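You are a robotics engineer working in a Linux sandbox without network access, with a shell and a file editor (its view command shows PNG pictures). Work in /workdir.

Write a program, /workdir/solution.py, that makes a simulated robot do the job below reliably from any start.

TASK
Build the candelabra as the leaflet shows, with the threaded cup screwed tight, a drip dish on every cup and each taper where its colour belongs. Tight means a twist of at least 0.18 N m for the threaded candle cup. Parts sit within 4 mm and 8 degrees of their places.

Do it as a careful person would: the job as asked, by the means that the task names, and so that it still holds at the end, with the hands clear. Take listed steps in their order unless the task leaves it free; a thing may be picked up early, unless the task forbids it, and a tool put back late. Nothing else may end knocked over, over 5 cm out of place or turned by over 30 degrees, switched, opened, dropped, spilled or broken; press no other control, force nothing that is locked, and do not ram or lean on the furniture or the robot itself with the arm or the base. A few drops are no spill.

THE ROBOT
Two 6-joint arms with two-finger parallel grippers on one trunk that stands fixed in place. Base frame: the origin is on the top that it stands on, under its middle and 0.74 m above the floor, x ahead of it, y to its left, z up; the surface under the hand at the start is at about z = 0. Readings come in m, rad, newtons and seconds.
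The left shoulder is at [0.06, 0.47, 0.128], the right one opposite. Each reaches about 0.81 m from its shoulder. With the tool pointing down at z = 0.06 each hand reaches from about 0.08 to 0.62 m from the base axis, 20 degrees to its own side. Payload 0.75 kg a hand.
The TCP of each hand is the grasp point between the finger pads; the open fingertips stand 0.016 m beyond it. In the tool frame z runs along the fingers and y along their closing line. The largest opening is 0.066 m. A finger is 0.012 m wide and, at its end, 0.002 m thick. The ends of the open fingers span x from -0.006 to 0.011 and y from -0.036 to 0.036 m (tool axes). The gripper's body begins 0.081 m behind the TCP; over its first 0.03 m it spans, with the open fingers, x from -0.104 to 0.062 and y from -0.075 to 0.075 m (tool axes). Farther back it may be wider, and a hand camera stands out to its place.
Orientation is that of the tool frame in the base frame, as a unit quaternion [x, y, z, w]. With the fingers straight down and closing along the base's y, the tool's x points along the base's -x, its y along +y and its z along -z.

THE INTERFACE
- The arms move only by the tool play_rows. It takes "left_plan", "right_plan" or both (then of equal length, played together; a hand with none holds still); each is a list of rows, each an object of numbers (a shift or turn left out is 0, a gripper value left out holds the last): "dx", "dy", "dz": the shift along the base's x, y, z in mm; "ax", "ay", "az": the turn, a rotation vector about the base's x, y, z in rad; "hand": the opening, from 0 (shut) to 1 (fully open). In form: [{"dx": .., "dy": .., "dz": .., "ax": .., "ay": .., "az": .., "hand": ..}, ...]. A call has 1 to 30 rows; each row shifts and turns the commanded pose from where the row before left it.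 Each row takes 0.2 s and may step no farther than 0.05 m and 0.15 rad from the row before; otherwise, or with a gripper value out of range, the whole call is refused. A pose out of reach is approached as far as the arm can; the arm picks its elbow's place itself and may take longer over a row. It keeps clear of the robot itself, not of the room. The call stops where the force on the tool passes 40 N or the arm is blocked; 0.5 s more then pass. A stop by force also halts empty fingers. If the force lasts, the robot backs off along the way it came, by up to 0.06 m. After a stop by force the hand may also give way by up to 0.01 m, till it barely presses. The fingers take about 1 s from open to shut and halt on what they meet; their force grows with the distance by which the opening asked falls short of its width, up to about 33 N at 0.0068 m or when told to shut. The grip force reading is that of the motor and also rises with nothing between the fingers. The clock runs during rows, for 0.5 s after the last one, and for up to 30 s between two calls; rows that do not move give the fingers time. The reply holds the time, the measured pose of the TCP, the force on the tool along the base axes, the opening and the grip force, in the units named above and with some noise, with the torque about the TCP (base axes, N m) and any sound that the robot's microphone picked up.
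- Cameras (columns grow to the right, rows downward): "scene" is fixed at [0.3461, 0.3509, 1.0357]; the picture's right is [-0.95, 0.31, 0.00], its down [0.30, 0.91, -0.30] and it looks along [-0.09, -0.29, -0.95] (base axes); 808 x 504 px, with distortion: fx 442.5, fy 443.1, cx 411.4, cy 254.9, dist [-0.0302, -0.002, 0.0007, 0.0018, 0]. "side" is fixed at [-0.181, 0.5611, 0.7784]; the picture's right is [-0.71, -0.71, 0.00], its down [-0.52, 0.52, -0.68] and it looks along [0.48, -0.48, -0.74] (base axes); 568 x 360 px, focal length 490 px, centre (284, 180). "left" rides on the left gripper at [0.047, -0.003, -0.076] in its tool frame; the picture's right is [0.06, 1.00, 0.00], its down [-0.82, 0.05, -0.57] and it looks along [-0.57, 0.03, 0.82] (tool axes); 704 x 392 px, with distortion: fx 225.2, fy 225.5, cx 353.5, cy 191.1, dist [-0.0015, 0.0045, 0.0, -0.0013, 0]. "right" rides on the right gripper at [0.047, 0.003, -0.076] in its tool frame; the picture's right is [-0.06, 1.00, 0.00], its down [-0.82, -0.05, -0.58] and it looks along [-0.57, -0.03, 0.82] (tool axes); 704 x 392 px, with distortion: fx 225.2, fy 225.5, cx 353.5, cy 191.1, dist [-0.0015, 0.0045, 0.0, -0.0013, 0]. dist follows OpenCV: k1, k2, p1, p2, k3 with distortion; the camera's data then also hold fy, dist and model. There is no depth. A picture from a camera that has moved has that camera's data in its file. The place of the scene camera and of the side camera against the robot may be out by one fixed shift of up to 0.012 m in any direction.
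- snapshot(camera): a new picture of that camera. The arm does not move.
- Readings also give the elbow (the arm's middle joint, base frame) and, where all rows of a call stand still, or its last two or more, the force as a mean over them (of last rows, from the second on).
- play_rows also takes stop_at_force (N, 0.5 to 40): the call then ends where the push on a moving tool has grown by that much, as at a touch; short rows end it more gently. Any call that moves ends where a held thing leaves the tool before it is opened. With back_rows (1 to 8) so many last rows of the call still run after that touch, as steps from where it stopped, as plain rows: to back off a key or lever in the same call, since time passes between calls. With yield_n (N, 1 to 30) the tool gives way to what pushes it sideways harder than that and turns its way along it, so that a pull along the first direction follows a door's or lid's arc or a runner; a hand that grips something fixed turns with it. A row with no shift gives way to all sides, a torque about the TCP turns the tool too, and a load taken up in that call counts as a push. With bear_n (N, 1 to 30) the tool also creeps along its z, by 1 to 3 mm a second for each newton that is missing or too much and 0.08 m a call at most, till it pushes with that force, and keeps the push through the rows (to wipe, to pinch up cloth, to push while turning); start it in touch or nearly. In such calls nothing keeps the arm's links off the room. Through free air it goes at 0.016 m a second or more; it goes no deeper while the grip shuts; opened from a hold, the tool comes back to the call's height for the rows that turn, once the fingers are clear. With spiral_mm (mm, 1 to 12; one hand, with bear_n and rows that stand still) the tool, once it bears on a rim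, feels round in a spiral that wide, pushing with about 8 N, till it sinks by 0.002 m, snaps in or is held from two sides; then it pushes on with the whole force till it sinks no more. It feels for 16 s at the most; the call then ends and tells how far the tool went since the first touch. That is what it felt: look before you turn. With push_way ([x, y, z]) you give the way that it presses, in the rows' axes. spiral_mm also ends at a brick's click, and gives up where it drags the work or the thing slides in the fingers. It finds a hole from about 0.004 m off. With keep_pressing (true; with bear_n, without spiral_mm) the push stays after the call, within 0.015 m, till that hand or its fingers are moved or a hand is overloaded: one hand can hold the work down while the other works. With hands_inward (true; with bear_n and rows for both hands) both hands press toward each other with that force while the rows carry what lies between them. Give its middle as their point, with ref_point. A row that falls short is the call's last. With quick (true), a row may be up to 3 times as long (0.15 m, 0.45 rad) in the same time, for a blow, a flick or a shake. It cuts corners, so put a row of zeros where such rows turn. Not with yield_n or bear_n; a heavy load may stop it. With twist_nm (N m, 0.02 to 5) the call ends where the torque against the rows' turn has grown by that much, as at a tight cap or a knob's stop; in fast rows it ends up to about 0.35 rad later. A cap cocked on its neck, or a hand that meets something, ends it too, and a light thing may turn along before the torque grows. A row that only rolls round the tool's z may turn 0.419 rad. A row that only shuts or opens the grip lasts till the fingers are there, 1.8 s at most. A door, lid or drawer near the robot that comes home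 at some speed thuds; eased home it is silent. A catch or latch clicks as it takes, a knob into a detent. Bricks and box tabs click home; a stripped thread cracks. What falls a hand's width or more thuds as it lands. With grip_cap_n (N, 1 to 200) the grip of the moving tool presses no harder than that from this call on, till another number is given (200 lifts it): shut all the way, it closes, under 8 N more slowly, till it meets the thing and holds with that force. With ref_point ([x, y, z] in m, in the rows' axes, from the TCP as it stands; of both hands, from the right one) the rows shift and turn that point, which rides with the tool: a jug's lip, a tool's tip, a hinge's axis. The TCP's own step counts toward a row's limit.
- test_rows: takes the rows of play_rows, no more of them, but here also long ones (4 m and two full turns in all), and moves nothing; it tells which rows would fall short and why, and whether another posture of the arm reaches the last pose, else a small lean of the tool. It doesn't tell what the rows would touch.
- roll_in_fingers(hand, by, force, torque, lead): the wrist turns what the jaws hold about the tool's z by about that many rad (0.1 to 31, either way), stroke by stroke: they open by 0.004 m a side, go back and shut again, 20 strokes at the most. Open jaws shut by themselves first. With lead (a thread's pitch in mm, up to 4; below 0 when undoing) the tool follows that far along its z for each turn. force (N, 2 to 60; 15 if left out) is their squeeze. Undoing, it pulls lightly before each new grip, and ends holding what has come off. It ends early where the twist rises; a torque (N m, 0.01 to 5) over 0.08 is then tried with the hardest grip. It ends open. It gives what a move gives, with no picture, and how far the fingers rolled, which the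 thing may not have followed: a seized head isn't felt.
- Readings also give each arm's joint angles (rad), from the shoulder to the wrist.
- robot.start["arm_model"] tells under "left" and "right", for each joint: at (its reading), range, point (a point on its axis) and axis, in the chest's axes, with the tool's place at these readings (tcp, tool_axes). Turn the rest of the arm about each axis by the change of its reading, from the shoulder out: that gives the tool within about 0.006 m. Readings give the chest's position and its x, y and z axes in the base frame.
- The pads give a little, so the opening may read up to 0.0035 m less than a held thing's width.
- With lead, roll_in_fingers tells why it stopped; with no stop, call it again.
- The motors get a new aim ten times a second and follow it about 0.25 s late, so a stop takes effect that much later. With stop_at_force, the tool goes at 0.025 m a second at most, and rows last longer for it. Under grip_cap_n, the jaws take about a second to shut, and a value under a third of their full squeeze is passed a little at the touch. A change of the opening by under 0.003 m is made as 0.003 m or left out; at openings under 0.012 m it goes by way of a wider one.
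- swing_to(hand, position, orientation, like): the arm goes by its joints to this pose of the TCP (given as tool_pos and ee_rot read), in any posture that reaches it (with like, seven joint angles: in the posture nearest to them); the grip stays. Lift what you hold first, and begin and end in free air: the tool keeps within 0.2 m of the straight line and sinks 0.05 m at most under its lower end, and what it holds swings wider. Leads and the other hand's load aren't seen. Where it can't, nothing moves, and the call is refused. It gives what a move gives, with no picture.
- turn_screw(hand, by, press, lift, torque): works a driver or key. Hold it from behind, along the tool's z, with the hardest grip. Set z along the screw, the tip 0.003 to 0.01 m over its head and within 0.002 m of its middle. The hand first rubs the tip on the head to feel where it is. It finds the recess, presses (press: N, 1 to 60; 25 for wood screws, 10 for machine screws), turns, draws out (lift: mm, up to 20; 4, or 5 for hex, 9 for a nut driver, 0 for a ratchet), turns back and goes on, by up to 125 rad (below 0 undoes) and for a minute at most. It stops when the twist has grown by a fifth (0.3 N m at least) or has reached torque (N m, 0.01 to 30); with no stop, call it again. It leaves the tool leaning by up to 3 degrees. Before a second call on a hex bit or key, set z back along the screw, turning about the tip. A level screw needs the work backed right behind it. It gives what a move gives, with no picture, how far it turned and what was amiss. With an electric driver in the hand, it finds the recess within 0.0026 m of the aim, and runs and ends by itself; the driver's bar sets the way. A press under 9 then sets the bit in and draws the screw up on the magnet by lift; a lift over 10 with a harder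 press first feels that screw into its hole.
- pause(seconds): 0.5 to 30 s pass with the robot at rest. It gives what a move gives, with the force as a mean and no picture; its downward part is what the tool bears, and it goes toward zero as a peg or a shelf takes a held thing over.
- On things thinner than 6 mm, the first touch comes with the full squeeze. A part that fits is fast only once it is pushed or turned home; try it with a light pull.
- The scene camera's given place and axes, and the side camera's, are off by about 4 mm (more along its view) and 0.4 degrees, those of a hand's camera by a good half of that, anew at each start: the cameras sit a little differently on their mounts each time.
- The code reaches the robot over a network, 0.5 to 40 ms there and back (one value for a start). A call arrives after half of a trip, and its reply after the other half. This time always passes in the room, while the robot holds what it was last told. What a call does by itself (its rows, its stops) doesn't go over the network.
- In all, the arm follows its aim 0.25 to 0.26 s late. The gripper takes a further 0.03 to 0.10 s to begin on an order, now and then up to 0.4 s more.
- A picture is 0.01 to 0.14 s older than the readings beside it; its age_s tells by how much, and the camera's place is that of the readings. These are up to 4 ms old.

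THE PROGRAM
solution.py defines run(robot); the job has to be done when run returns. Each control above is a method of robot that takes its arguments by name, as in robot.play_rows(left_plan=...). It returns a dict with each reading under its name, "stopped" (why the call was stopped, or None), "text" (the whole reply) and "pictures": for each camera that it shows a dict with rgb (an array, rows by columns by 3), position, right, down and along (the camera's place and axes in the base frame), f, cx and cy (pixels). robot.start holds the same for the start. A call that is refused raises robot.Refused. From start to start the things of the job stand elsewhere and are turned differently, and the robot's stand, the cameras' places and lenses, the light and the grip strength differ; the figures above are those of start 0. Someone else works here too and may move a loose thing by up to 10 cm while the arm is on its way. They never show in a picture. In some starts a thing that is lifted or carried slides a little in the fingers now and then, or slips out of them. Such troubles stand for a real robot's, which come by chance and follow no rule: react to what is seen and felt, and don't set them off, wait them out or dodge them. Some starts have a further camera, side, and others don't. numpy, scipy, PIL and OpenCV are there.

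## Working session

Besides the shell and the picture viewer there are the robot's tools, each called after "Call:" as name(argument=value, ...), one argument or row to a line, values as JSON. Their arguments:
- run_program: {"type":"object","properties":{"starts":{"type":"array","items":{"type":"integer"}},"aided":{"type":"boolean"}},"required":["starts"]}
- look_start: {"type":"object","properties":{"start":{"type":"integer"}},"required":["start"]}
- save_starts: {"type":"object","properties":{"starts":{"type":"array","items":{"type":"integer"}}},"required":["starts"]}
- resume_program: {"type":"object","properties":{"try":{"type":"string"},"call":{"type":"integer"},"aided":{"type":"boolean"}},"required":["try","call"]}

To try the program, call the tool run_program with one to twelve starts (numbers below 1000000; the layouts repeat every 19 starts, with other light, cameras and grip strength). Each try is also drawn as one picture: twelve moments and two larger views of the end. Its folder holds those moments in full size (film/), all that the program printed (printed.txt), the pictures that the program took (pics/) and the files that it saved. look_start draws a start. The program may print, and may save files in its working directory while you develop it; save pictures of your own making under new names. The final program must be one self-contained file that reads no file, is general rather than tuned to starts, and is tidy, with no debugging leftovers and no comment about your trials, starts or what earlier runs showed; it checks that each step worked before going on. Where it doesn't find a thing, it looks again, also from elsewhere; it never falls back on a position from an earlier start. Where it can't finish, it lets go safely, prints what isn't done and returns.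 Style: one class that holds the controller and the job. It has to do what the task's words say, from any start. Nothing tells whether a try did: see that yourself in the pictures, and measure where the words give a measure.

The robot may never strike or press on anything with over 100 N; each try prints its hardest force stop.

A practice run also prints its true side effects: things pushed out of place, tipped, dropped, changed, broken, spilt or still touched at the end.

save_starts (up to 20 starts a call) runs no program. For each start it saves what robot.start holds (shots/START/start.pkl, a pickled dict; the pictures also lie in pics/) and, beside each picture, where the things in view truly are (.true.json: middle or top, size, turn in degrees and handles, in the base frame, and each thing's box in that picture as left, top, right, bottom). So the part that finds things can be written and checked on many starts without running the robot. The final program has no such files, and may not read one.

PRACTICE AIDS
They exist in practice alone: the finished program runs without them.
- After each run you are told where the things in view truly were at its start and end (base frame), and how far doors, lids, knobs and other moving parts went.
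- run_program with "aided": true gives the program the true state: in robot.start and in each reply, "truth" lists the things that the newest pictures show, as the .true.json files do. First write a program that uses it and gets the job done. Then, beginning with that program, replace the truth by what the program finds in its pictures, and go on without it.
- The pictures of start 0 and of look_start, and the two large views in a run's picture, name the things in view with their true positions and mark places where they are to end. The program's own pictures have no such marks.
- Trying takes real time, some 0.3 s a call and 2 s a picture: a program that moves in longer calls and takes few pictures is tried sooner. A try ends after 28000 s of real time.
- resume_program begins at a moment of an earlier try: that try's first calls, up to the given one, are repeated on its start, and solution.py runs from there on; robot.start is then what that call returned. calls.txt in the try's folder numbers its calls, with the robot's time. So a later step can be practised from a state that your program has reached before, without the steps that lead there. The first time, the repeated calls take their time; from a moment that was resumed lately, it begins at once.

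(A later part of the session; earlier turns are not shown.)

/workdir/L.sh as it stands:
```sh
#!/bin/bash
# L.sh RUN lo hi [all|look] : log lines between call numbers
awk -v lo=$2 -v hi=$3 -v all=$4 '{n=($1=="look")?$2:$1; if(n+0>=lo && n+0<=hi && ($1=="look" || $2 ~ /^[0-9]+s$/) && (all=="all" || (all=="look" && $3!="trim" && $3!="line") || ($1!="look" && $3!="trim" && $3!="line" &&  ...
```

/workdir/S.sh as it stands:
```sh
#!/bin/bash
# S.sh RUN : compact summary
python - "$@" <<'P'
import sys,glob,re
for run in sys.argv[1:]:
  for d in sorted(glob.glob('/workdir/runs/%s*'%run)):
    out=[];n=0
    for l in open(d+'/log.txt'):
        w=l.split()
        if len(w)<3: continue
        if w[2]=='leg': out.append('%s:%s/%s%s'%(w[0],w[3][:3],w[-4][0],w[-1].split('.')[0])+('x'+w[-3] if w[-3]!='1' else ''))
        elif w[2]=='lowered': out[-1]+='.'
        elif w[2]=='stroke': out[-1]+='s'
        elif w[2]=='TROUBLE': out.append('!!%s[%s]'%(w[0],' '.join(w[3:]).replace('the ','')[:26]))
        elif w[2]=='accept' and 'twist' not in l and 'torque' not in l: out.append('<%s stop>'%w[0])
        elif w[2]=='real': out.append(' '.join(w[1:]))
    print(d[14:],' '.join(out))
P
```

```bash
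cd /workdir && sed -n 1,300p src/p6.py
```

```text
    def leaflet_steps(self):
        """What goes where, in the leaflet's order; `entry` is how far above its seat a part meets its holder."""
        def step(kind, holder, place, entry, play, colour=None):
            lift = entry + (34 if holder is self.post and kind != "cup" else 20)
            return Record(kind=kind, colour=colour, holder=holder, place=place, entry=entry * MM, lift=lift * MM,
                          play=play * MM, short={"cup": 8, "taper": 9}.get(kind, 4.5) * MM, part=None)

        long_arm, short_arm, cup = (self.named(kind)[0] for kind in ("long arm", "short arm", "cup"))
        steps = [step("long arm", self.post, np.eye(4), 68, 1.2),
                 step("bead", self.post, shift(0, 0, 18 * MM), 50, 1.0),
                 step("short arm", self.post, shift(0, 0, 42 * MM) @ turn(0, 0, np.pi / 2), 26, 1.2),
                 step("collar", self.post, shift(0, 0, 60 * MM), 8, 1.0),
                 step("cup", self.post, shift(0, 0, 70 * MM), 12, 0.6)]
        cups = [(long_arm, 110, "blue"), (long_arm, -110, "blue"), (short_arm, 80, "pink"), (short_arm, -80, "pink"),
                (cup, 0, "cream")]
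        steps += [step("dish", holder, shift(x * MM, 0, 20 * MM), 26, 0.65) for holder, x, _ in cups]
        return steps + [step("taper", holder, shift(x * MM, 0, 24 * MM), 22, 0.45, colour) for holder, x, colour in cups]

    def next_move(self, steps, layout, used):
        """Of the steps that the leaflet lets be next, the hardest one that can be done, and the best route for it."""
        steps = [step for step in steps if step.kind == steps[0].kind][:1 if steps[0].kind == "dish" else None]
        for stops in range(3):
            moves = []
            for step in steps:
                seat = layout[id(step.holder)][1] @ step.place
                parts = [part for part in self.named(step.kind, step.colour) if id(part) in layout and id(part) not in used]
                routes = list(filter(None, (self.route(part, seat, step.lift, layout, stops) for part in parts)))
                moves += [(step, min(routes, key=self.cost_of))] if routes else []
            if moves:
                return max(moves, key=lambda move: self.cost_of(move[1]))
        return steps[0], None

    def steps_left(self):
        return [step for step in self.steps if step.part is None]

    def built_ids(self):
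        return {id(thing) for thing in self.things if self.is_built(thing)}

    def rehearse(self, layout, limit):
        """The cost of all steps that are left, gone through in the mind; infinite if one can't be done."""
        layout, used, cost = dict(layout), self.built_ids(), 0
        steps = [step for step in self.steps_left() if step.kind != "cup" or id(self.named("cup")[0]) not in used]
        while steps:
            step, route = self.next_move(steps, layout, used)
            if route is None:
                return np.inf
            used.add(id(route[-1].part))
            around = self.obstacles({key: entry for key, entry in layout.items() if key not in used})
            room = around.query(moved(route[-1].target, shape_of(step.kind).cloud), distance_upper_bound=0.1)[0].min()
            cost += self.cost_of(route) + 30 * np.exp(-room / (8 * MM))
            if cost >= limit or room < 10 * MM:
                return np.inf
            layout[id(route[-1].part)] = step.kind, route[-1].target
            steps = [other for other in steps if other is not step]
        return cost

    # Finding things.

    @staticmethod
    def lookout(hand, inward, radius, height):
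        """A pose with the fingers down, `inward` degrees round from straight ahead of the shoulder."""
        way = -np.sign(hand.shoulder[1]) * inward * DEGREE
        return shift(*hand.shoulder[:2], height) @ turn(0, 0, way) @ shift(radius, 0, 0) @ pointing(0)

    def stand_aside(self, hand):
        aside = self.lookout(hand, -30, 0.19, 0.28)
        if np.linalg.norm((self.pose_of(hand) - aside)[:3, 3]) > 0.05:
            self.travel(hand, aside)

    def take_turn(self, hand):
        """Clears the other hand out of the way."""
        self.stand_aside(self.other(hand))

    def viewpoints(self, hand, point, distance):
        """Poses from which the hand's camera sees a point well, with the fingertips `distance` short of it."""
        obstacles, options = self.obstacles(self.layout()), []
        for azimuth in range(0, 360, 20):
            for tilt in (10, 27, 45):
                tool = shift(*point) @ turn(0, 0, azimuth * DEGREE) @ pointing(tilt * DEGREE) @ shift(0, 0, -FINGERTIP - distance)
                cost = strain(hand, self.postures_for(hand, tool)) + ((tilt - 27) / 25) ** 2
                if cost < np.inf and clearance(obstacles, placed(tool, hand_spheres(66)), 0.03) > 0.02:
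                    options.append((cost, tool))
        return [tool for _, tool in sorted(options, key=lambda option: option[0])]

    def calibrate_camera(self, hand, view):
        """Finds where a hand's camera sits from the fingertips that it shows."""
        tips = [self.new_body(finger.kind + "tip", hand, finger.local, colour="dark") for finger in hand.fingers]
        for _ in range(3):
            for tip in tips:
                self.confirm(view, tip, {None: screen(shape_of(tip.kind), np.eye(4))})

    def scan(self, camera, least=0.62):
        """Takes a picture, and searches it for what is missing."""
        view, leaflet = self.view_of(camera), self.named("leaflet")[0]
        self.study(view)
        fit = view.fits.get(id(leaflet))
        if fit is not None and not fit.good:
            local, leaflet.local = leaflet.local, None
            self.claim(view, least)
            leaflet.local = local if leaflet.local is None else leaflet.local
        else:
            self.claim(view, least)
        return view

    def survey(self):
        """Looks the table over with all cameras."""
        for hand in self.hands:
            self.stand_aside(hand)
        for camera in self.fixed_cameras:
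            self.scan(camera)
        for hand in self.hands:
            for inward in (20, 70):
                self.travel(hand, self.lookout(hand, inward, 0.22, 0.27))
                self.calibrate_camera(hand, self.scan(hand.camera))
            self.stand_aside(hand)

    def lacking(self):
        return [thing for thing in self.missing() if thing.kind not in ("leaflet", "rack")]

    def cameras_over(self, places):
        """Brings each free hand's camera over each of the places."""
        for place in places:
            for hand in self.hands:
                height = max(place[2], self.top - 0.06 if self.foot.local is None else 0.04)
                for tool in self.viewpoints(hand, [*place[:2], height], 0.12)[:1] if self.part_in(hand) is None else ():
                    self.take_turn(hand)
                    if self.tried(lambda: self.travel(hand, tool)):
                        yield hand.camera

    def cameras_for_search(self):
        """Brings one camera after the other into place: near where a thing was last seen, then all over the table."""
        places = [thing.last_seen for thing in self.lacking() if thing.last_seen is not None]
        for hand in self.hands:
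            if any(np.linalg.norm(self.pose_of(hand)[:2, 3] - place[:2]) < 0.15 for place in places):
                yield hand.camera
        if self.foot.local is not None:
            yield from self.cameras_over(places)
        for hand in self.hands:
            self.stand_aside(hand)
        yield from self.fixed_cameras
        yield from self.cameras_over(places + [(x, y, 0) for x in (0.2, 0.45) for y in (-0.3, 0, 0.3)])

    def search(self):
        """Looks for the parts that are missing till all are found, the second time round in any attitude."""
        for least in (0.62, 0.52):
            for camera in self.cameras_for_search() if self.lacking() else ():
                self.scan(camera, least)
                if not self.lacking():
                    return
            for thing in self.lacking():
                thing.fallen = True

    def find_post_turn(self):
        """Looks at the square post from close by with both hands to learn how it is turned."""
        for hand in self.hands:
            for tool in self.viewpoints(hand, moved(self.pose_of(self.post), [0, 0, 0.075]), 0.04)[:1]:
                self.take_turn(hand)
                self.travel(hand, tool)
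                view = self.look(hand, self.foot)
                if not self.post_turn_known():
                    self.fit_post_turn(view)
        if not self.post_turn_known():
            raise RuntimeError("the post can't be seen")
        self.arranged = False

    def fit_post_turn(self, view):
        """Tries all turns of the post, judged by the long arm once that is on it."""
        witness = self.steps[0].part or self.post
        screens = [faces for key, faces in self.screens(view).items() if key not in (id(witness), id(self.post))]
        pose, jacobian = self.seen_from(view.camera, self.foot)
        prior = carry(88 * MM * pose[:3, 2]) @ jacobian
        prior = prior @ self.covariance @ prior.T + both(pose) @ np.diag(spread(0.3, 0.3, 0, 5) ** 2) @ both(pose).T
        fits = [align(view, colour_map(view, "brass"), shape_of(witness.kind),
                      pose @ shift(0, 0, 88 * MM) @ turn(0, 0, yaw * DEGREE), prior, screens) for yaw in range(0, 180, 9)]
        best = max(filter(None, fits), key=lambda fit: fit.support, default=None)
        if best:
            yaw = np.arctan2(*(inverse(pose) @ best.pose)[1::-1, 0])
            self.attach(self.post, self.foot, self.pose_of(self.foot) @ shift(0, 0, 88 * MM) @ turn(0, 0, yaw), spread(0, spin=5))
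            self.confirm(view, witness)

    # The job.

    def arrange(self):
        """Chooses how the arms go on the square post; moves the foot if the job can't be done where it stands."""
        layout, foot, built = self.layout(), self.pose_of(self.foot), self.built_ids()
        around = self.obstacles({key: entry for key, entry in layout.items() if key not in built})
        offsets = [np.zeros(3)] + [radius * way for radius in (0.04, 0.08, 0.13) for way in ring(1, 0, 12)]
        offsets.sort(key=lambda offset: np.linalg.norm(offset) + 0.6 * np.linalg.norm((foot[:3, 3] + offset)[:2] - BEST_STAND))
        for offset in [np.zeros(3)] + [offset for offset in offsets if offset.any()]:
            stand, leg = shift(*offset) @ foot, None
            there = {key: (kind, shift(*offset) @ pose if key in built else pose) for key, (kind, pose) in layout.items()}
            if offset.any():
                swept = [moved(pose, shape_of(kind).cloud[::5]) + share * offset for share in (0.3, 0.6, 1)
                         for key, (kind, pose) in layout.items() if key in built]
                if around.query(np.vstack(swept), distance_upper_bound=0.1)[0].min() < 15 * MM:
                    continue
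                leg = self.shifting(offset, layout)
            screwing = self.site("cup", stand @ shift(0, 0, 158 * MM), grasps_of("cup", "screw"), self.steps[4].lift, around)
            if offset.any() and leg is None or screwing.bounds.min() > 3:
                continue
            best, chosen = np.inf, None
            for quarter in (0,) if self.steps[0].part else (0, 1):
                post = there[id(self.post)][1] @ turn(0, 0, quarter * np.pi / 2)
                cost = self.rehearse({**there, id(self.post): ("post", post)}, best)
                self.note("arrange", offset, quarter, cost, screwing.bounds.min())
                if cost < best:
                    best, chosen = cost, quarter
            if chosen is not None:
                self.post.local = self.post.local @ turn(0, 0, chosen * np.pi / 2)
                if leg:
                    self.drag_foot(leg, offset)
                break
        self.arranged = True

    def shifting(self, offset, layout):
        """The best way to slide the foot by an offset without turning it."""
        foot, obstacles = self.pose_of(self.foot), self.obstacles(layout, without=self.foot)
        around = self.obstacles({key: entry for key, entry in layout.items() if key not in self.built_ids()})
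        source = self.site("foot", foot, grasps_of("foot", "carry"), HOVER, obstacles)

        def best(side, index):
            take = source.best(side, index)[1]
            tools = np.array([shift(*share * offset + [0, 0, z]) @ take for share, z in ((0.5, 0), (1, 0), (1, HOVER))])
            room = min(clearance(around, placed(tool, hand_spheres(66))) for tool in tools)
            return strain(self.hands[side], self.postures_for(self.hands[side], tools)).sum() if room > 8 * MM else np.inf, tools[1]

        return self.transfer(self.foot, source, Record(bounds=0, best=best))

    def drag_foot(self, leg, offset):
        """Slides the foot over the table, since it is too heavy to lift."""
        hand = leg.hand
        self.grip(leg, HARDEST_GRIP)
        start = self.pose_of(hand)
        try:
            self.glide(hand, shift(*offset + [0, 0, 3 * MM]) @ start, step=5 * MM, touching=True)
        finally:
            self.follow(hand, [hand.angles], touching=True)
            rest = shift(*(self.pose_of(hand) - start)[:2, 3], 0) @ leg.source
            self.let_go(hand)
            self.attach(self.foot, None, rest, spread(5, 0.2, 0.2))
            self.loosen(self.post, spread(0, spin=30))
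        self.rise(hand, HOVER)
        self.look(hand, self.foot)

    def grip(self, leg, force):
        """Steers the open fingers round a part and shuts them."""
        hand, part = leg.hand, leg.part
        self.attempt, held, part.step = leg.take, inverse(leg.take) @ leg.source, None
        self.take_turn(hand)
        self.travel(hand, shift(0, 0, HOVER) @ leg.take, leg.grasp.opening)
        self.loosen(part, self.doubt_about(part, 1))
        for height in (20 * MM, 0):
            self.look(hand, part)
            if np.linalg.norm((self.pose_of(part) - leg.source)[:3, 3]) > 12 * MM:
                raise RuntimeError(f"the {part.kind} has moved")
            self.reach(hand, shift(0, 0, height) @ self.pose_of(part) @ inverse(held), (3 if height else 1.2) * MM)
        self.set_opening(hand, 0, force)
        hand.grasp = Record(**{**vars(leg.grasp), "pose": inverse(held)})
        self.note("grip", part.kind, hand.gap * 1000)
        if not self.holds(hand):
            self.let_go(hand)
            self.loosen(part, self.doubt_about(part, 5))
            raise RuntimeError(f"the fingers missed the {part.kind}")

    def pick(self, leg):
        """Takes a part and lifts it."""
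        hand, part = leg.hand, leg.part
        self.grip(leg, GRIP_FORCE)
        held = inverse(self.pose_of(hand)) @ self.pose_of(part)
        held[1, 3] -= moved(held @ hand.grasp.pose @ inverse(leg.grasp.pose), leg.grasp.point)[1]
        self.attach(part, hand, self.pose_of(hand) @ held, spread(1.2, 1.2, 1.5, 1.5) * [1, 0.3, 1, 1, 1.3, 1])
        self.rise(hand, HOVER)
        self.look(hand, part)

    def let_go(self, hand):
        opening, hand.grasp = hand.grasp.opening - 4, None
        self.set_opening(hand, opening)

    def tool_for(self, hand, pose):
        """The tool's pose at which the held part has the given one."""
        return pose @ inverse(self.pose_of(self.part_in(hand))) @ self.pose_of(hand)

    def set_down(self, hand, target):
        """Sets the held part down on the table."""
        part, self.attempt = self.part_in(hand), target @ hand.grasp.pose
        self.travel(hand, self.tool_for(hand, shift(0, 0, HOVER) @ target))
        self.loosen(part, self.doubt_about(part, 0.7))
        self.look(hand, part)
        self.glide(hand, self.tool_for(hand, shift(0, 0, 10 * MM) @ target))
        self.lower(hand, shift(*(self.pose_of(part) - target)[:2, 3], -2 * MM) @ target, HOVER)
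        rest = shift(*(self.pose_of(part) - target)[:2, 3], 0) @ target
        self.let_go(hand)
        self.attach(part, None, rest, self.resting_spread(part, rest, 3, 3))
        part.fallen = True
        if 0.5 < rest[2, 2] < 0.98:
            self.lose(part)
        self.rise(hand, HOVER)
        if part.local is not None:
            self.look(hand, part)
```

```bash
cd /workdir && sed -n 300,600p src/p6.py; ./S.sh 031
```

```text
            self.look(hand, part)

    def get_rid_of(self, hand):
        """Takes what a hand was left holding to its seat by another way, or else to a free spot on the table."""
        part, step, obstacles = self.part_in(hand), self.part_in(hand).step, self.obstacles(self.layout())

        def target_for(pose, lift, most):
            cost, tool = self.site(part.kind, pose, [hand.grasp], lift, obstacles).best(int(hand is self.hands[1]), 0)
            return tool @ inverse(hand.grasp.pose) if cost < most else None

        self.take_turn(hand)
        if step and self.arranged and self.post_turn_known():
            target = target_for(self.pose_of(step.holder) @ step.place, step.lift, 9)
            if target is not None:
                return self.seat(hand, step, inverse(self.pose_of(step.holder)) @ target)
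        for tilt in (0, *RESTS.get(part.kind, ())):
            for stand in self.stands(part.kind, self.free_spots(part.kind, obstacles), tilt):
                target = target_for(stand, HOVER, 12)
                if target is not None:
                    return self.set_down(hand, target)
        raise RuntimeError(f"there is no room to set the {part.kind} down")

    def seat(self, hand, step, place):
        """Brings the held part to its place on the step's holder and lets go of it there."""
        part, holder = self.part_in(hand), step.holder
        part.step = step

        def seat(height, aside=(0, 0)):
            return self.pose_of(holder) @ shift(*aside, height) @ place

        self.attempt = seat(0) @ hand.grasp.pose
        self.travel(hand, self.tool_for(hand, seat(step.lift)))
        self.loosen(part, self.doubt_about(part, 0.7))
        self.loosen(self.foot, spread(1.5))
        self.look(hand, part, holder)
        self.glide(hand, self.tool_for(hand, seat(step.entry + 10 * MM)), step=4 * MM)
        for attempt in range(14):
            aside = step.play * np.sqrt(attempt) * np.array([np.cos(2.4 * attempt), np.sin(2.4 * attempt)])
            self.line_up(hand, step, lambda height: seat(step.entry + height, aside))
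            left = self.lower(hand, seat(0), step.entry - 7 * MM)
            self.note("lowered", attempt, difference(seat(0), self.pose_of(part)))
            self.loosen(part, self.doubt_about(part, 0.4))
            self.loosen(self.foot, spread(0.5))
            self.look(hand, part, holder)
            self.note("looked", attempt, difference(seat(0), self.pose_of(part)))
            if left < step.short:
                break
            self.play(hand, [shift(0, 0, z) @ hand.command for z in np.linspace(0, step.entry + 10 * MM - left, 6)[1:]])
            self.loosen(self.foot, spread(0.5))
        else:
            raise RuntimeError(f"the {part.kind} doesn't go into its place")
        if part.kind == "cup":
            self.attach(part, holder, seat(5.5 * MM), spread(0.3, 1, 0.5))
            self.set_opening(hand, 0, HARDEST_GRIP)
            return self.tighten(hand, step)
        self.let_go(hand)
        self.attach(part, holder, seat(0), spread(0.6, 0.6, 1.5, 2 * part.kind.endswith("arm")))
        return self.leave(hand, step, part)

    def leave(self, hand, step, part):
        """Draws the hand away from a part that it has put in place."""
        self.loosen(self.foot, spread(1.5))
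        self.loosen(self.post, spread(0, spin=1.5))
        step.part = part
        self.rise(hand, HOVER)
        self.verify(hand, step)
        self.note("left", difference(self.pose_of(step.holder) @ step.place, self.pose_of(part))[:3] * 1000)

    def verify(self, hand, step, from_here=True):
        """Makes sure by eye that a part sits in its place; if it doesn't, its step is to be done again."""
        part = step.part
        for attempt in range(not from_here, 4):
            if attempt:
                tools = self.viewpoints(hand, moved(self.pose_of(part), shape_of(part.kind).middle), 0.07)
                if tools:
                    self.travel(hand, tools[5 * (attempt - 1) % len(tools)])
                self.loosen(part, spread(0.6, 0.6, 1.5))
            fit = self.look(hand, part).fits.get(id(part))
            if fit is not None and fit.good:
                return
        step.part = None
        self.lose(part, fallen=True)
        raise RuntimeError(f"the {part.kind} doesn't sit in its place")

    def line_up(self, hand, step, over_entry):
        """Steers the held part by eye till it hangs just over the place where it meets its holder."""
        part = self.part_in(hand)

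        def miss():
            return difference(over_entry(3.5 * MM), self.pose_of(part))

        def lined_up():
            return np.hypot(*miss()[:2]) < step.play and abs(miss()[2]) < 2 * MM

        for _ in range(10):
            self.look(hand, part, step.holder)
            error = miss()
            self.note("line", error)
            if np.hypot(*error[3:5]) > 2.5 * DEGREE or np.hypot(*error[:2]) > 5 * MM or (
                    abs(error[5]) > 2 * DEGREE and part.kind.endswith("arm")):
                self.glide(hand, self.tool_for(hand, over_entry(10 * MM)), step=4 * MM)
            elif lined_up():
                return
            for _ in range(5):
                self.trim(hand, 0.7 * miss()[:3])
                self.note("   trim", miss())
                if lined_up():
                    break
        raise RuntimeError(f"the {part.kind} can't be lined up")

    def tighten(self, hand, step):
        """Screws the gripped cup down in quick strokes till it is snug, and then slowly till it is tight."""
        cup, snug, turned, slow_strokes = self.named("cup")[0], False, 0.0, 0
        for stroke in range(20):
            start = hand.angles[5]
            if snug:
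                self.roll(hand, 0.7, 0.025, twist_nm=max(TIGHT_TORQUE - 0.025 * slow_strokes, 0.22))
            else:
                self.roll(hand, min(2.3 - start, 3.8), 0.13, THREAD_LEAD, twist_nm=SNUG_TORQUE)
            if not self.holds(hand):
                hand.grasp = None  # fingers that opened beside the cup would push the candelabra over
                raise RuntimeError("the cup slipped out of the fingers")
            turned, slow_strokes, stop = turned + hand.angles[5] - start, slow_strokes + snug, hand.stop
            tight, snug = snug and "torque" in stop, "torque" in stop
            height = (inverse(self.pose_of(step.holder) @ step.place) @ self.pose_of(cup))[2, 3]
            self.note("stroke", stroke, snug, tight, turned, height * 1000, hand.gap * 1000)
            if tight and height > 3 * MM and turned < 15:  # cocked on the thread
                tight = snug = False
                self.roll(hand, max(-2.7 - hand.angles[5], -3.8), 0.13, THREAD_LEAD)
            self.set_opening(hand, 42)
            if tight:
                hand.grasp = None
                return self.leave(hand, step, cup)
            if stop:
                self.fix_command(hand)
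            self.regrip(hand, cup, min(hand.angles[5] - 0.2, 1.5) if snug else -1.7)
        self.let_go(hand)
        raise RuntimeError("the cup doesn't get tight")

    def regrip(self, hand, cup, roll):
        """Rolls the open fingers back to a reading of the last joint, and shuts them on the cup again."""
        def miss():
            return moved(self.pose_of(cup), grasp.pose[:3, 3]) - self.pose_of(hand)[:3, 3]

        grasp, hand.grasp = hand.grasp, None
        self.roll(hand, roll - hand.angles[5])
        self.loosen(cup, spread(0.1, 1))
        self.loosen(self.foot, spread(1))
        self.look(hand, cup)
        for _ in range(5):
            self.note("centre", miss() * 1000)
            if np.abs(miss()).max() < 1.7 * MM or np.abs(miss()).max() > 15 * MM:
                break
            self.play(hand, [shift(*np.clip(0.8 * miss(), -3 * MM, 3 * MM)) @ hand.command] * 2)
        if np.abs(miss()).max() > 3.5 * MM:
            raise RuntimeError("the fingers aren't round the cup")
        self.set_opening(hand, 0, HARDEST_GRIP)
        hand.grasp = grasp
        if not self.holds(hand):
            self.let_go(hand)
            raise RuntimeError("the fingers missed the cup")

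    def resume_screwing(self, step):
        """Takes hold of the cup that stands on its thread, and tightens it."""
        cup = self.named("cup")[0]
        site = self.site("cup", self.pose_of(cup), grasps_of("cup", "screw"), 20 * MM, self.obstacles(self.layout(), cup))
        leg = self.transfer(cup, site, site)
        if leg is None:
            raise RuntimeError("no hand reaches the cup")
        self.grip(leg, HARDEST_GRIP)
        cup.step = step
        self.tighten(leg.hand, step)

    def note(self, *values):
        pass

    def recover(self):
        """Gets the hands up after something went wrong, and high if it isn't known where the foot stands."""
        for hand in self.hands:
            height = max(hand.free_height, (self.top + 0.04) * (self.foot.local is None)) - self.pose_of(hand)[2, 3]
            if height > 10 * MM:
                self.rise(hand, height)

    def advance(self):
        """Does a step, or the next thing on the way to it."""
        self.attempt = None
        self.recover()
        self.search()
        for hand in self.hands:
            if self.part_in(hand):
                return self.get_rid_of(hand)
        if self.foot.local is None:
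            raise RuntimeError("the foot isn't found")
        if not self.post_turn_known():
            return self.find_post_turn()
        if self.steps_left() and not self.arranged:
            return self.arrange()
        if not self.steps_left():
            return self.inspect()
        if self.steps_left()[0].kind == "cup" and self.is_built(self.named("cup")[0]):
            return self.resume_screwing(self.steps_left()[0])
        step, route = self.next_move(self.steps_left(), self.layout(), self.built_ids())
        if route is None:
            doubtful = [part for part in self.named(step.kind) if part.local is not None and not part.seen_closely]
            for part in doubtful:
                self.lose(part)
            self.arranged = bool(doubtful)
            raise RuntimeError(f"no {step.kind} can be brought to its place")
        leg, place = route[0], inverse(self.pose_of(step.holder)) @ route[0].target
        self.note("leg", step.kind, leg.hand.name, len(route), leg.cost, np.degrees(np.arccos(-leg.take[2, 2])))
        self.pick(leg)
        return self.seat(leg.hand, step, place) if leg.seating else self.set_down(leg.hand, leg.target)

    def tried(self, action):
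        """Does something; tells whether it went well, and keeps away in future from a pose at which it didn't."""
        try:
            action()
            return True
        except (RuntimeError, self.robot.Refused) as trouble:
            print(f"Trouble: {trouble}.")
            self.note("TROUBLE", trouble)
            self.setbacks += [] if self.attempt is None else [self.attempt]
            return False

    def work(self):
        """Goes on till the job is done, or till many tries in a row have brought it no further."""
        tries, fewest = 0, len(self.steps_left())
        while not self.done and tries < 16:
            self.tried(self.advance)
            tries, fewest = (0, len(self.steps_left())) if len(self.steps_left()) < fewest else (tries + 1, fewest)

    def withdraw(self):
        self.recover()
        for hand in self.hands:
            self.stand_aside(hand)

    def inspect(self):
        """Checks with the hands clear that the tapers, which hold all else in, still stand in their cups."""
        self.withdraw()
        view = self.scan(self.fixed_cameras[0])
        for step in self.steps:
            fit = view.fits.get(id(step.part))
            if step.kind == "taper" and not (fit and fit.good):
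                hand = min(self.hands, key=lambda each: np.linalg.norm(each.shoulder - self.pose_of(step.part)[:3, 3]))
                self.take_turn(hand)
                self.verify(hand, step, from_here=False)
        self.withdraw()
        self.done = True

    def give_up(self):
        """Sets down what the hands hold, takes them away and tells what isn't done."""
        for hand in self.hands * 3:
            self.tried(self.recover)
            if self.part_in(hand):
                self.part_in(hand).step = None
                self.tried(lambda: self.get_rid_of(hand))
        self.tried(self.withdraw)
        left = [f"{step.colour or ''} {step.kind}".strip() for step in self.steps_left()]
        print("Not done: " + (", ".join(left) or "the last check") + ".")

    def build(self):
        self.tried(self.survey)
        self.work()
        if self.done:
            print("The candelabra is built.")
        else:
            self.give_up()


def run(robot):
    CandelabraBuilder(robot).build()
031_start0 32:lon/l14. 73:bea/l15. 106:sho/l14. 132:col/l15. 158:cup/l48x2 !!161[cup isn't where it was] 168:cup/l32x2 187:cup/l0.sssssssss 267:dis/l27 !!277[fingers missed dish] 278:dis/l27. 313:dis/r26 !!327[fingers missed dish] 328:dis/r26. 359:dis/l40. 396:dis/r15. 429:dis/r26. 457:tap/r39. 495:tap/r26. 531:tap/r40.. 577:tap/r26. 615:tap/r14. 1012s real 1672 cpu 98
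031_start1 31:lon/l14. 76:bea/l27. 109:sho/l15. 140:col/l15. 163:cup/l10x3 <175 stop> !!175[cup slipped out of fingers] 177:cup/l12x3 200:cup/l48x2 219:cup/l0.sssssssss 299:dis/l40. 329:dis/r14. 359:dis/r39. 393:dis/l40. 427:dis/r39. 460:tap/r40. 503:tap/r26. 533:tap/r40. 570:tap/r14. 606:tap/r14x2 625:tap/l14 !!638[something is in left hand'] 639:tap/l15. 1020s real 1654 cpu 98
031_start10 33:lon/l14. 74:bea/l14. 114:sho/l14. 146:col/l15. 174:cup/l44x3 194:cup/r26x2 216:cup/r0.sssssssss 304:dis/l15. 336:dis/r15. 369:dis/r26 !!377[something is in right hand] 378:dis/l40. 418:dis/r26. 453:dis/r40. 491:tap/r39 !!505[long arm is out of sight]. 524:tap/r14.. 560:tap/r14. 606:tap/r14. 638:tap/r14 !!639[right arm has no free way] 639:tap/r26 !!640[right arm has no free way] 640:tap/r27 !!641[right arm has no free way] 641:tap/r0 !!642[right arm has no free way] 642:tap/r14. 1058s real 1761 cpu 98
031_start11 85:lon/l14. 125:bea/l45. 161:sho/l15. 190:col/l27. 215:cup/l45x3 !!223[fingers missed cup] 224:cup/l47x3 !!227[cup isn't where it was] 231:cup/r49x3 255:cup/r34x2 !!275[cup is out of sight] 275:cup/l0.sssssssss 366:dis/l15. 392:dis/l15 !!403[fingers missed dish] 404:dis/l27. 433:dis/r27. 467:dis/l15. 501:dis/r40. 534:tap/l39. 568:tap/r27. 602:tap/l15. 635:tap/r39. !!668[no taper can be brought to] !!681[no taper can be brought to] 688:tap/r35 !!691[taper isn't where it was] !!692[no taper can be brought to] 1227s real 1999 cpu 299
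031_start12 32:lon/l14. 77:bea/l15. 112:sho/l14. 141:col/l15 <151 stop> !!151[collar slipped out of fing] 153:col/l15. 179:cup/l43x2 198:cup/l0.sssssssss 276:dis/l26 !!287[fingers missed dish] 288:dis/l27. 318:dis/r27. 354:dis/l26 !!368[fingers missed dish] 369:dis/l26 !!377[something is in left hand'] 378:dis/l39. 408:dis/r26. 440:dis/r39 !!446[something is in right hand] 447:dis/r39. 481:tap/r45. 508:tap/r46. 546:tap/r26. 574:tap/r39. 609:tap/r26 !!610[right arm has no free way] 610:tap/r26 !!611[right arm has no free way] 611:tap/r39 !!612[right arm has no free way] 900s real 1439 cpu 77
031_start13 33:lon/l14. 73:bea/r40 !!85[something is in right hand] 86:bea/r45. 128:sho/l15. 161:col/l15. 184:cup/l20x3 204:cup/r45x2 230:cup/l0.sssssssss 318:dis/r27. 350:dis/l27 !!365[fingers missed dish] 366:dis/l27. 397:dis/l46 !!398[left arm has no free way] 398:dis/l46 !!399[left arm has no free way] 399:dis/l46 !!400[left arm has no free way] 400:dis/l52 !!401[left arm has no free way] 401:dis/l46 !!402[left arm has no free way] 402:dis/l52 !!403[left arm has no free way] 679s real 1077 cpu 65
031_start4 31:lon/l15. 77:bea/l15. 112:sho/l15 !!122[left arm has no free way] !!123[left arm has no free way] !!124[left arm has no free way] !!125[left arm has no free way] !!126[left arm has no free way] 137:sho/l14. 168:col/l14. 191:cup/l44x2 212:cup/l0.sssssssss 289:dis/r15. 331:dis/l15. 365:dis/r45. 400:dis/r40. 430:dis/r45. 461:tap/r39. 496:tap/r45 !!577[taper can't be lined up].............. !!792[taper doesn't go into its ]............ !!1084[taper can't be lined up] 1486s real 2863 cpu 147
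031_start5 31:lon/l15 !!37[long arm isn't where it wa] 41:lon/l14. 80:bea/l15. 113:sho/l27. 142:col/l15. 165:cup/l45x3 !!175[fingers missed cup] 176:cup/l28x3 !!184[fingers missed cup] 185:cup/l44x3 !!188[cup has moved] 188:cup/l44x3 !!196[fingers missed cup] 197:cup/l44x3 !!205[fingers missed cup] 206:cup/l34x3 229:cup/l46x2 !!240[fingers missed cup] 241:cup/l42x2 !!247[cup isn't where it was] 403s real 636 cpu 60
031_start6 33:lon/l26. 82:bea/l27. 118:sho/l26. 147:col/l27. 179:cup/l44x3 198:cup/r26x2 !!207[cup isn't where it was] 215:cup/r26x2 !!221[cup isn't where it was] 228:cup/r26x2 !!234[cup isn't where it was] 241:cup/r26x2 !!247[cup isn't where it was] 254:cup/r19x2 !!267[right arm has no free way] 278:cup/r14x2 !!287[fingers missed cup] 288:cup/r15x2 !!301[right arm has no free way] 310:cup/r26x2 !!322[right arm has no free way] 557s real 812 cpu 71
031_start7 33:lon/l46 <44 stop> !!44[left arm was stopped on it] 45:lon/l45 <52 stop> !!52[left arm was stopped on it] 53:lon/l45 !!61[something is in left hand'] 62:lon/l45 <69 stop> !!69[left arm was stopped on it] 70:lon/l45 !!78[something is in left hand'] 79:lon/l45 <86 stop> !!86[left arm was stopped on it] 87:lon/l45 !!95[something is in left hand'] 96:lon/l45 <103 stop> !!103[left arm was stopped on it] 175s real 275 cpu 25
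031_start8 31:lon/l14. 75:bea/l26. 108:sho/l27. 138:col/l27. 165:cup/l44x2 186:cup/l0..sssssssss 280:dis/r27. 323:dis/l27. 355:dis/l27. 389:dis/r39. 427:dis/r26. <459 stop> !!459[right arm was stopped on i] <462 stop> !!462[right arm was stopped on i] <464 stop> !!464[right arm was stopped on i] <466 stop> !!466[right arm was stopped on i] <468 stop> !!468[right arm was stopped on i] <470 stop> !!470[right arm was stopped on i] 479:dis/l27. 513:tap/r20. 549:tap/r46. 584:tap/r26. 622:tap/l27 !!635[something is in left hand'] 636:tap/l27. 669:tap/r14. 1089s real 1820 cpu 103
031_start9 33:lon/l27. 79:bea/l27. 121:sho/l26 !!124[short arm isn't where it w] 128:sho/l26. 161:col/r26. 191:cup/l44x3 216:cup/r14x2 !!228[something is in right hand] 229:cup/r15x2 <236 stop> 250:cup/r0..sssssssss 329:dis/l27. 359:dis/r14. 387:dis/r14. 416:dis/r14. 450:dis/r27. 488:tap/r27. 520:tap/r14. 552:tap/r26. 583:tap/r15. 615:tap/r15. 979s real 1614 cpu 102
```

```bash
cd /workdir && cat dv.py a50.py a54.py a40.py ed.py; ./L.sh 031_start0 267 290 all; ./L.sh 031_start0 313 329 all
```

```text
import pickle,json,time,sys,glob
for f in sorted(glob.glob('/workdir/src/p?.py')): pass
exec(compile(''.join(open(f).read() for f in sorted(glob.glob('/workdir/src/p?.py'))),'/workdir/all.py','exec'))
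from truth import truth
from mont import mont
np.set_printoptions(precision=2,suppress=True,linewidth=170)
TN={'foot':'candelabra foot','long arm':'long candelabra arm','short arm':'short candelabra arm','bead':'china bead','collar':'china collar','dish':'drip dish','cup':'threaded candle cup'}
def tname(t): return t.colour+' taper' if t.kind=='taper' else TN.get(t.kind)
def terr(T,thing,pose):
    c=moved(pose,shape_of(thing.kind).middle);d=[np.linalg.norm((c-t['centre'])[:2]) for t in T if t['name']==tname(thing)]
    return min(d)*1000 if d else -1
def overlay(b,view,s=1):
    im=cv2.resize(np.uint8(view.image[:,:,::-1]),None,fx=s,fy=s,interpolation=cv2.INTER_CUBIC);S=b.screens(view);E=inverse(b.pose_of(view.camera))
    for t in b.known()+(view.camera.parent.fingers if view.camera.parent else []):
        P=E@b.pose_of(t);l=contour(view,shape_of(t.kind),P,[f for k,f in S.items() if k!=id(t)]);f=view.fits.get(id(t))
        for x,y in (project(view,moved(P,l.points))+.5)*s-.5: im[int(y+.5):int(y+.5)+1+(s>2),int(x+.5):int(x+.5)+1+(s>2)]=(255,0,0) if f is None else (255,0,255) if f.good else (0,0,255)
    return im
import os
def rundir(r): return sorted(glob.glob(f'/workdir/runs/{r}*'))[0] if not os.path.isdir(str(r)) else r
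def load(run,n,study=True):
    d,cam,pic,T=pickle.load(open(f'{rundir(run)}/look{n:03d}.pkl','rb'));b=CandelabraBuilder.__new__(CandelabraBuilder);b.__dict__.update(d)
    pic['rgb']=cv2.imdecode(pic['rgb'],-1);v=make_view(pic);v.camera=cam;v.fits={};v.rgb=pic['rgb'];v.truth=T
    if study: b.study(v)
    return b,v
def looks(run): return sorted(int(f[-7:-4]) for f in glob.glob(rundir(run)+'/look*.pkl'))
def zoom(b,v,point,half,size=300,plain=False,flip=False):
    X=moved(inverse(b.pose_of(v.camera)),np.array(point));c=project(v,X);r=half*v.focal[0]/X[2];s=size/2/r
    im=cv2.warpAffine(v.rgb[:,:,::-1],np.array([[s,0,size/2-c[0]*s],[0,s,size/2-c[1]*s]]),(size,size),flags=cv2.INTER_CUBIC)
    if not plain:
      S=b.screens(v);E=inverse(b.pose_of(v.camera))
      for t in b.known()+(v.camera.parent.fingers if v.camera.parent else []):
        P=E@b.pose_of(t);l=contour(v,shape_of(t.kind),P,[f for k,f in S.items() if k!=id(t)]);f=v.fits.get(id(t))
        for (x,y),rim in zip((project(v,moved(P,l.points))-c)*s+size/2,l.rim):
            if 0<x<size-1 and 0<y<size-1: im[int(y):int(y)+2,int(x):int(x)+2]=(255,255,0) if f is None else ((255,0,255) if rim else (255,0,0)) if f.good else (0,0,255)
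    return im
def mid(b,t): return moved(b.pose_of(t),shape_of(t.kind).middle)
_load=load
def load(run,n,study=True):
    b,v=_load(run,n,False)
    for t in b.things: t.__dict__.setdefault('seen_closely',True);t.__dict__.setdefault('step',None)
    b.__dict__.setdefault('top',.17)
    if study: b.study(v)
    return b,v
from dv import *
import sys
ims=[]
for a in sys.argv[1:]:
    run,n=a.split(':');b,v=load(run,int(n));ims.append(overlay(b,v,1) if v.size[0]==704 else cv2.resize(overlay(b,v,1),(704,392)))
if len(ims)%2: ims.append(ims[0]*0)
cv2.imwrite('v/o.png',np.vstack([np.hstack(ims[i:i+2]) for i in range(0,len(ims),2)]))
from dv import *
import sys
ims=[]
for a in sys.argv[1:]:
    run,n,kind,half=a.split(':');b,v=load(run,int(n));ts=b.named(kind);E=b.pose_of(v.camera.parent or v.camera)[:3,3];t=min([t for t in ts if t.local is not None],key=lambda t:np.linalg.norm(mid(b,t)-E))
    f=v.fits.get(id(t));half=float(half)*MM
    im0=zoom(b,v,mid(b,t),half,460,plain=True);im=im0.copy()
    if f:
        print(a,'agr %.2f sup %.2f col %.2f tab %.2f score %.2f'%(f.agreement,f.support,f.colour,f.table,f.score),f.good,f.size)
        X=moved(inverse(b.pose_of(v.camera)),mid(b,t));c=project(v,X);s=460/2/(half*v.focal[0]/X[2])
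        l=contour(v,shape_of(t.kind),f.pose,[x for k,x in b.screens(v).items() if k!=id(t)]);px=project(v,moved(f.pose,l.points));g,st=nearest_edges(v,px,l.normals,2)
        for p,nn,gg,ss,rim in zip(px,l.normals,g,st,l.rim):
            q=(p-c)*s+230;e=(p+gg*nn-c)*s+230
            cv2.circle(im,tuple(map(int,q)),2,((255,0,255) if rim else (255,0,0)) if ss>4 else (0,0,0),-1)
            if ss>4: cv2.line(im,tuple(map(int,q)),tuple(map(int,e)),(0,255,255),1)
    ims+=[im0,im]
while len(ims)%2: ims.append(ims[0]*0)
cv2.imwrite('v/z.png',np.vstack([np.hstack(ims[i:i+2]) for i in range(0,len(ims),2)]))
from dv import *
import sys
run,lo,hi=sys.argv[1],int(sys.argv[2]),int(sys.argv[3])
calls=pickle.load(open(rundir(run)+'/calls.pkl','rb'))
# rebuild commands backwards from a look pickle
L=[n for n in looks(run) if n<=lo][-1]
b,v=load(run,L,False)
for n,name,kw,r in calls:
    if n<=L or n>hi or name!='play_rows': continue
    h=b.hands[0] if 'left_plan' in kw else b.hands[1]
    c0=h.command.copy()
    for row in kw[h.name+'_plan']: h.command=nudged(h.command,np.array([row[k] for k in('dx','dy','dz','ax','ay','az')])/ROW_UNITS)
    a0=h.angles.copy();p0=h.reading.copy();b.read(h,r)
    aim=arm_angles(h.shoulder,h.command)
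    if n>=lo: print(n,'cmd',np.round((h.command-c0)[:3,3]*1000,1),'got',np.round((h.reading-p0)[:3,3]*1000,1),'dq',np.round((h.angles-a0)*1000).astype(int),'aim-q',np.round((aim-h.angles)*1000).astype(int),'F',r[h.name+'_wrist_force'])
def sub(f,a,b,n=1):
    f='/workdir/src/'+f+'.py';s=open(f).read();assert s.count(a)>=1,(f,a);assert n==0 or s.count(a)==1,('many',f,a);open(f,'w').write(s.replace(a,b))
def between(f,a,b,new):
    f='/workdir/src/'+f+'.py';s=open(f).read();i=s.index(a);j=s.index(b,i+1) if b else len(s);open(f,'w').write(s[:i]+new+s[j:])
 look 267 left: foo+90 lon+81 sho+61 cup+65 bea+88 col+72 tap+95 tap+98 rac+64 dis+58 dis+89 dis+80 dis+80
267 476s left [-0.488, -0.033, 1.093]
267 476s CHK
267 476s leg dish left 1 2.58 27.11
 look 270 left: foo+98 sho+77 tap+72 tap+98 tap+55 rac!51 dis+100 dis+65 dis!78
 look 272 left: foo!53 tap+71 tap+85 tap+69 rac!18 dis+100 dis+71 dis+91
276 492s grip dish 0.00
277 493s TROUBLE the fingers missed the dish
277 493s CHK
278 495s leg dish left 1 3.01 27.18
 look 281 left: tap+85 tap+84 rac+80 dis+100 dis+70 dis+77
 look 283 left: tap+79 rac+100 dis+100 dis+78 dis+82
285 508s grip dish 51.50
 look 287 left: tap+84 tap+91 rac+78 dis+91 dis+100 dis+80
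 look 313 left: lon!51 sho+66 cup+76 bea+67 col+76 tap+61 tap+72 tap+76 rac+69 dis+92
313 542s left [0.438, -0.06, -0.003]
313 542s CHK
313 542s leg dish right 1 1.59 26.82
 look 319 right: lea!29 tap+88 tap!51 rac+75 dis+100
 look 321 right: lea!34 tap+81 rac+94 dis+93
326 566s grip dish 0.00
327 567s TROUBLE the fingers missed the dish
327 567s CHK
328 569s leg dish right 1 1.77 26.50
```

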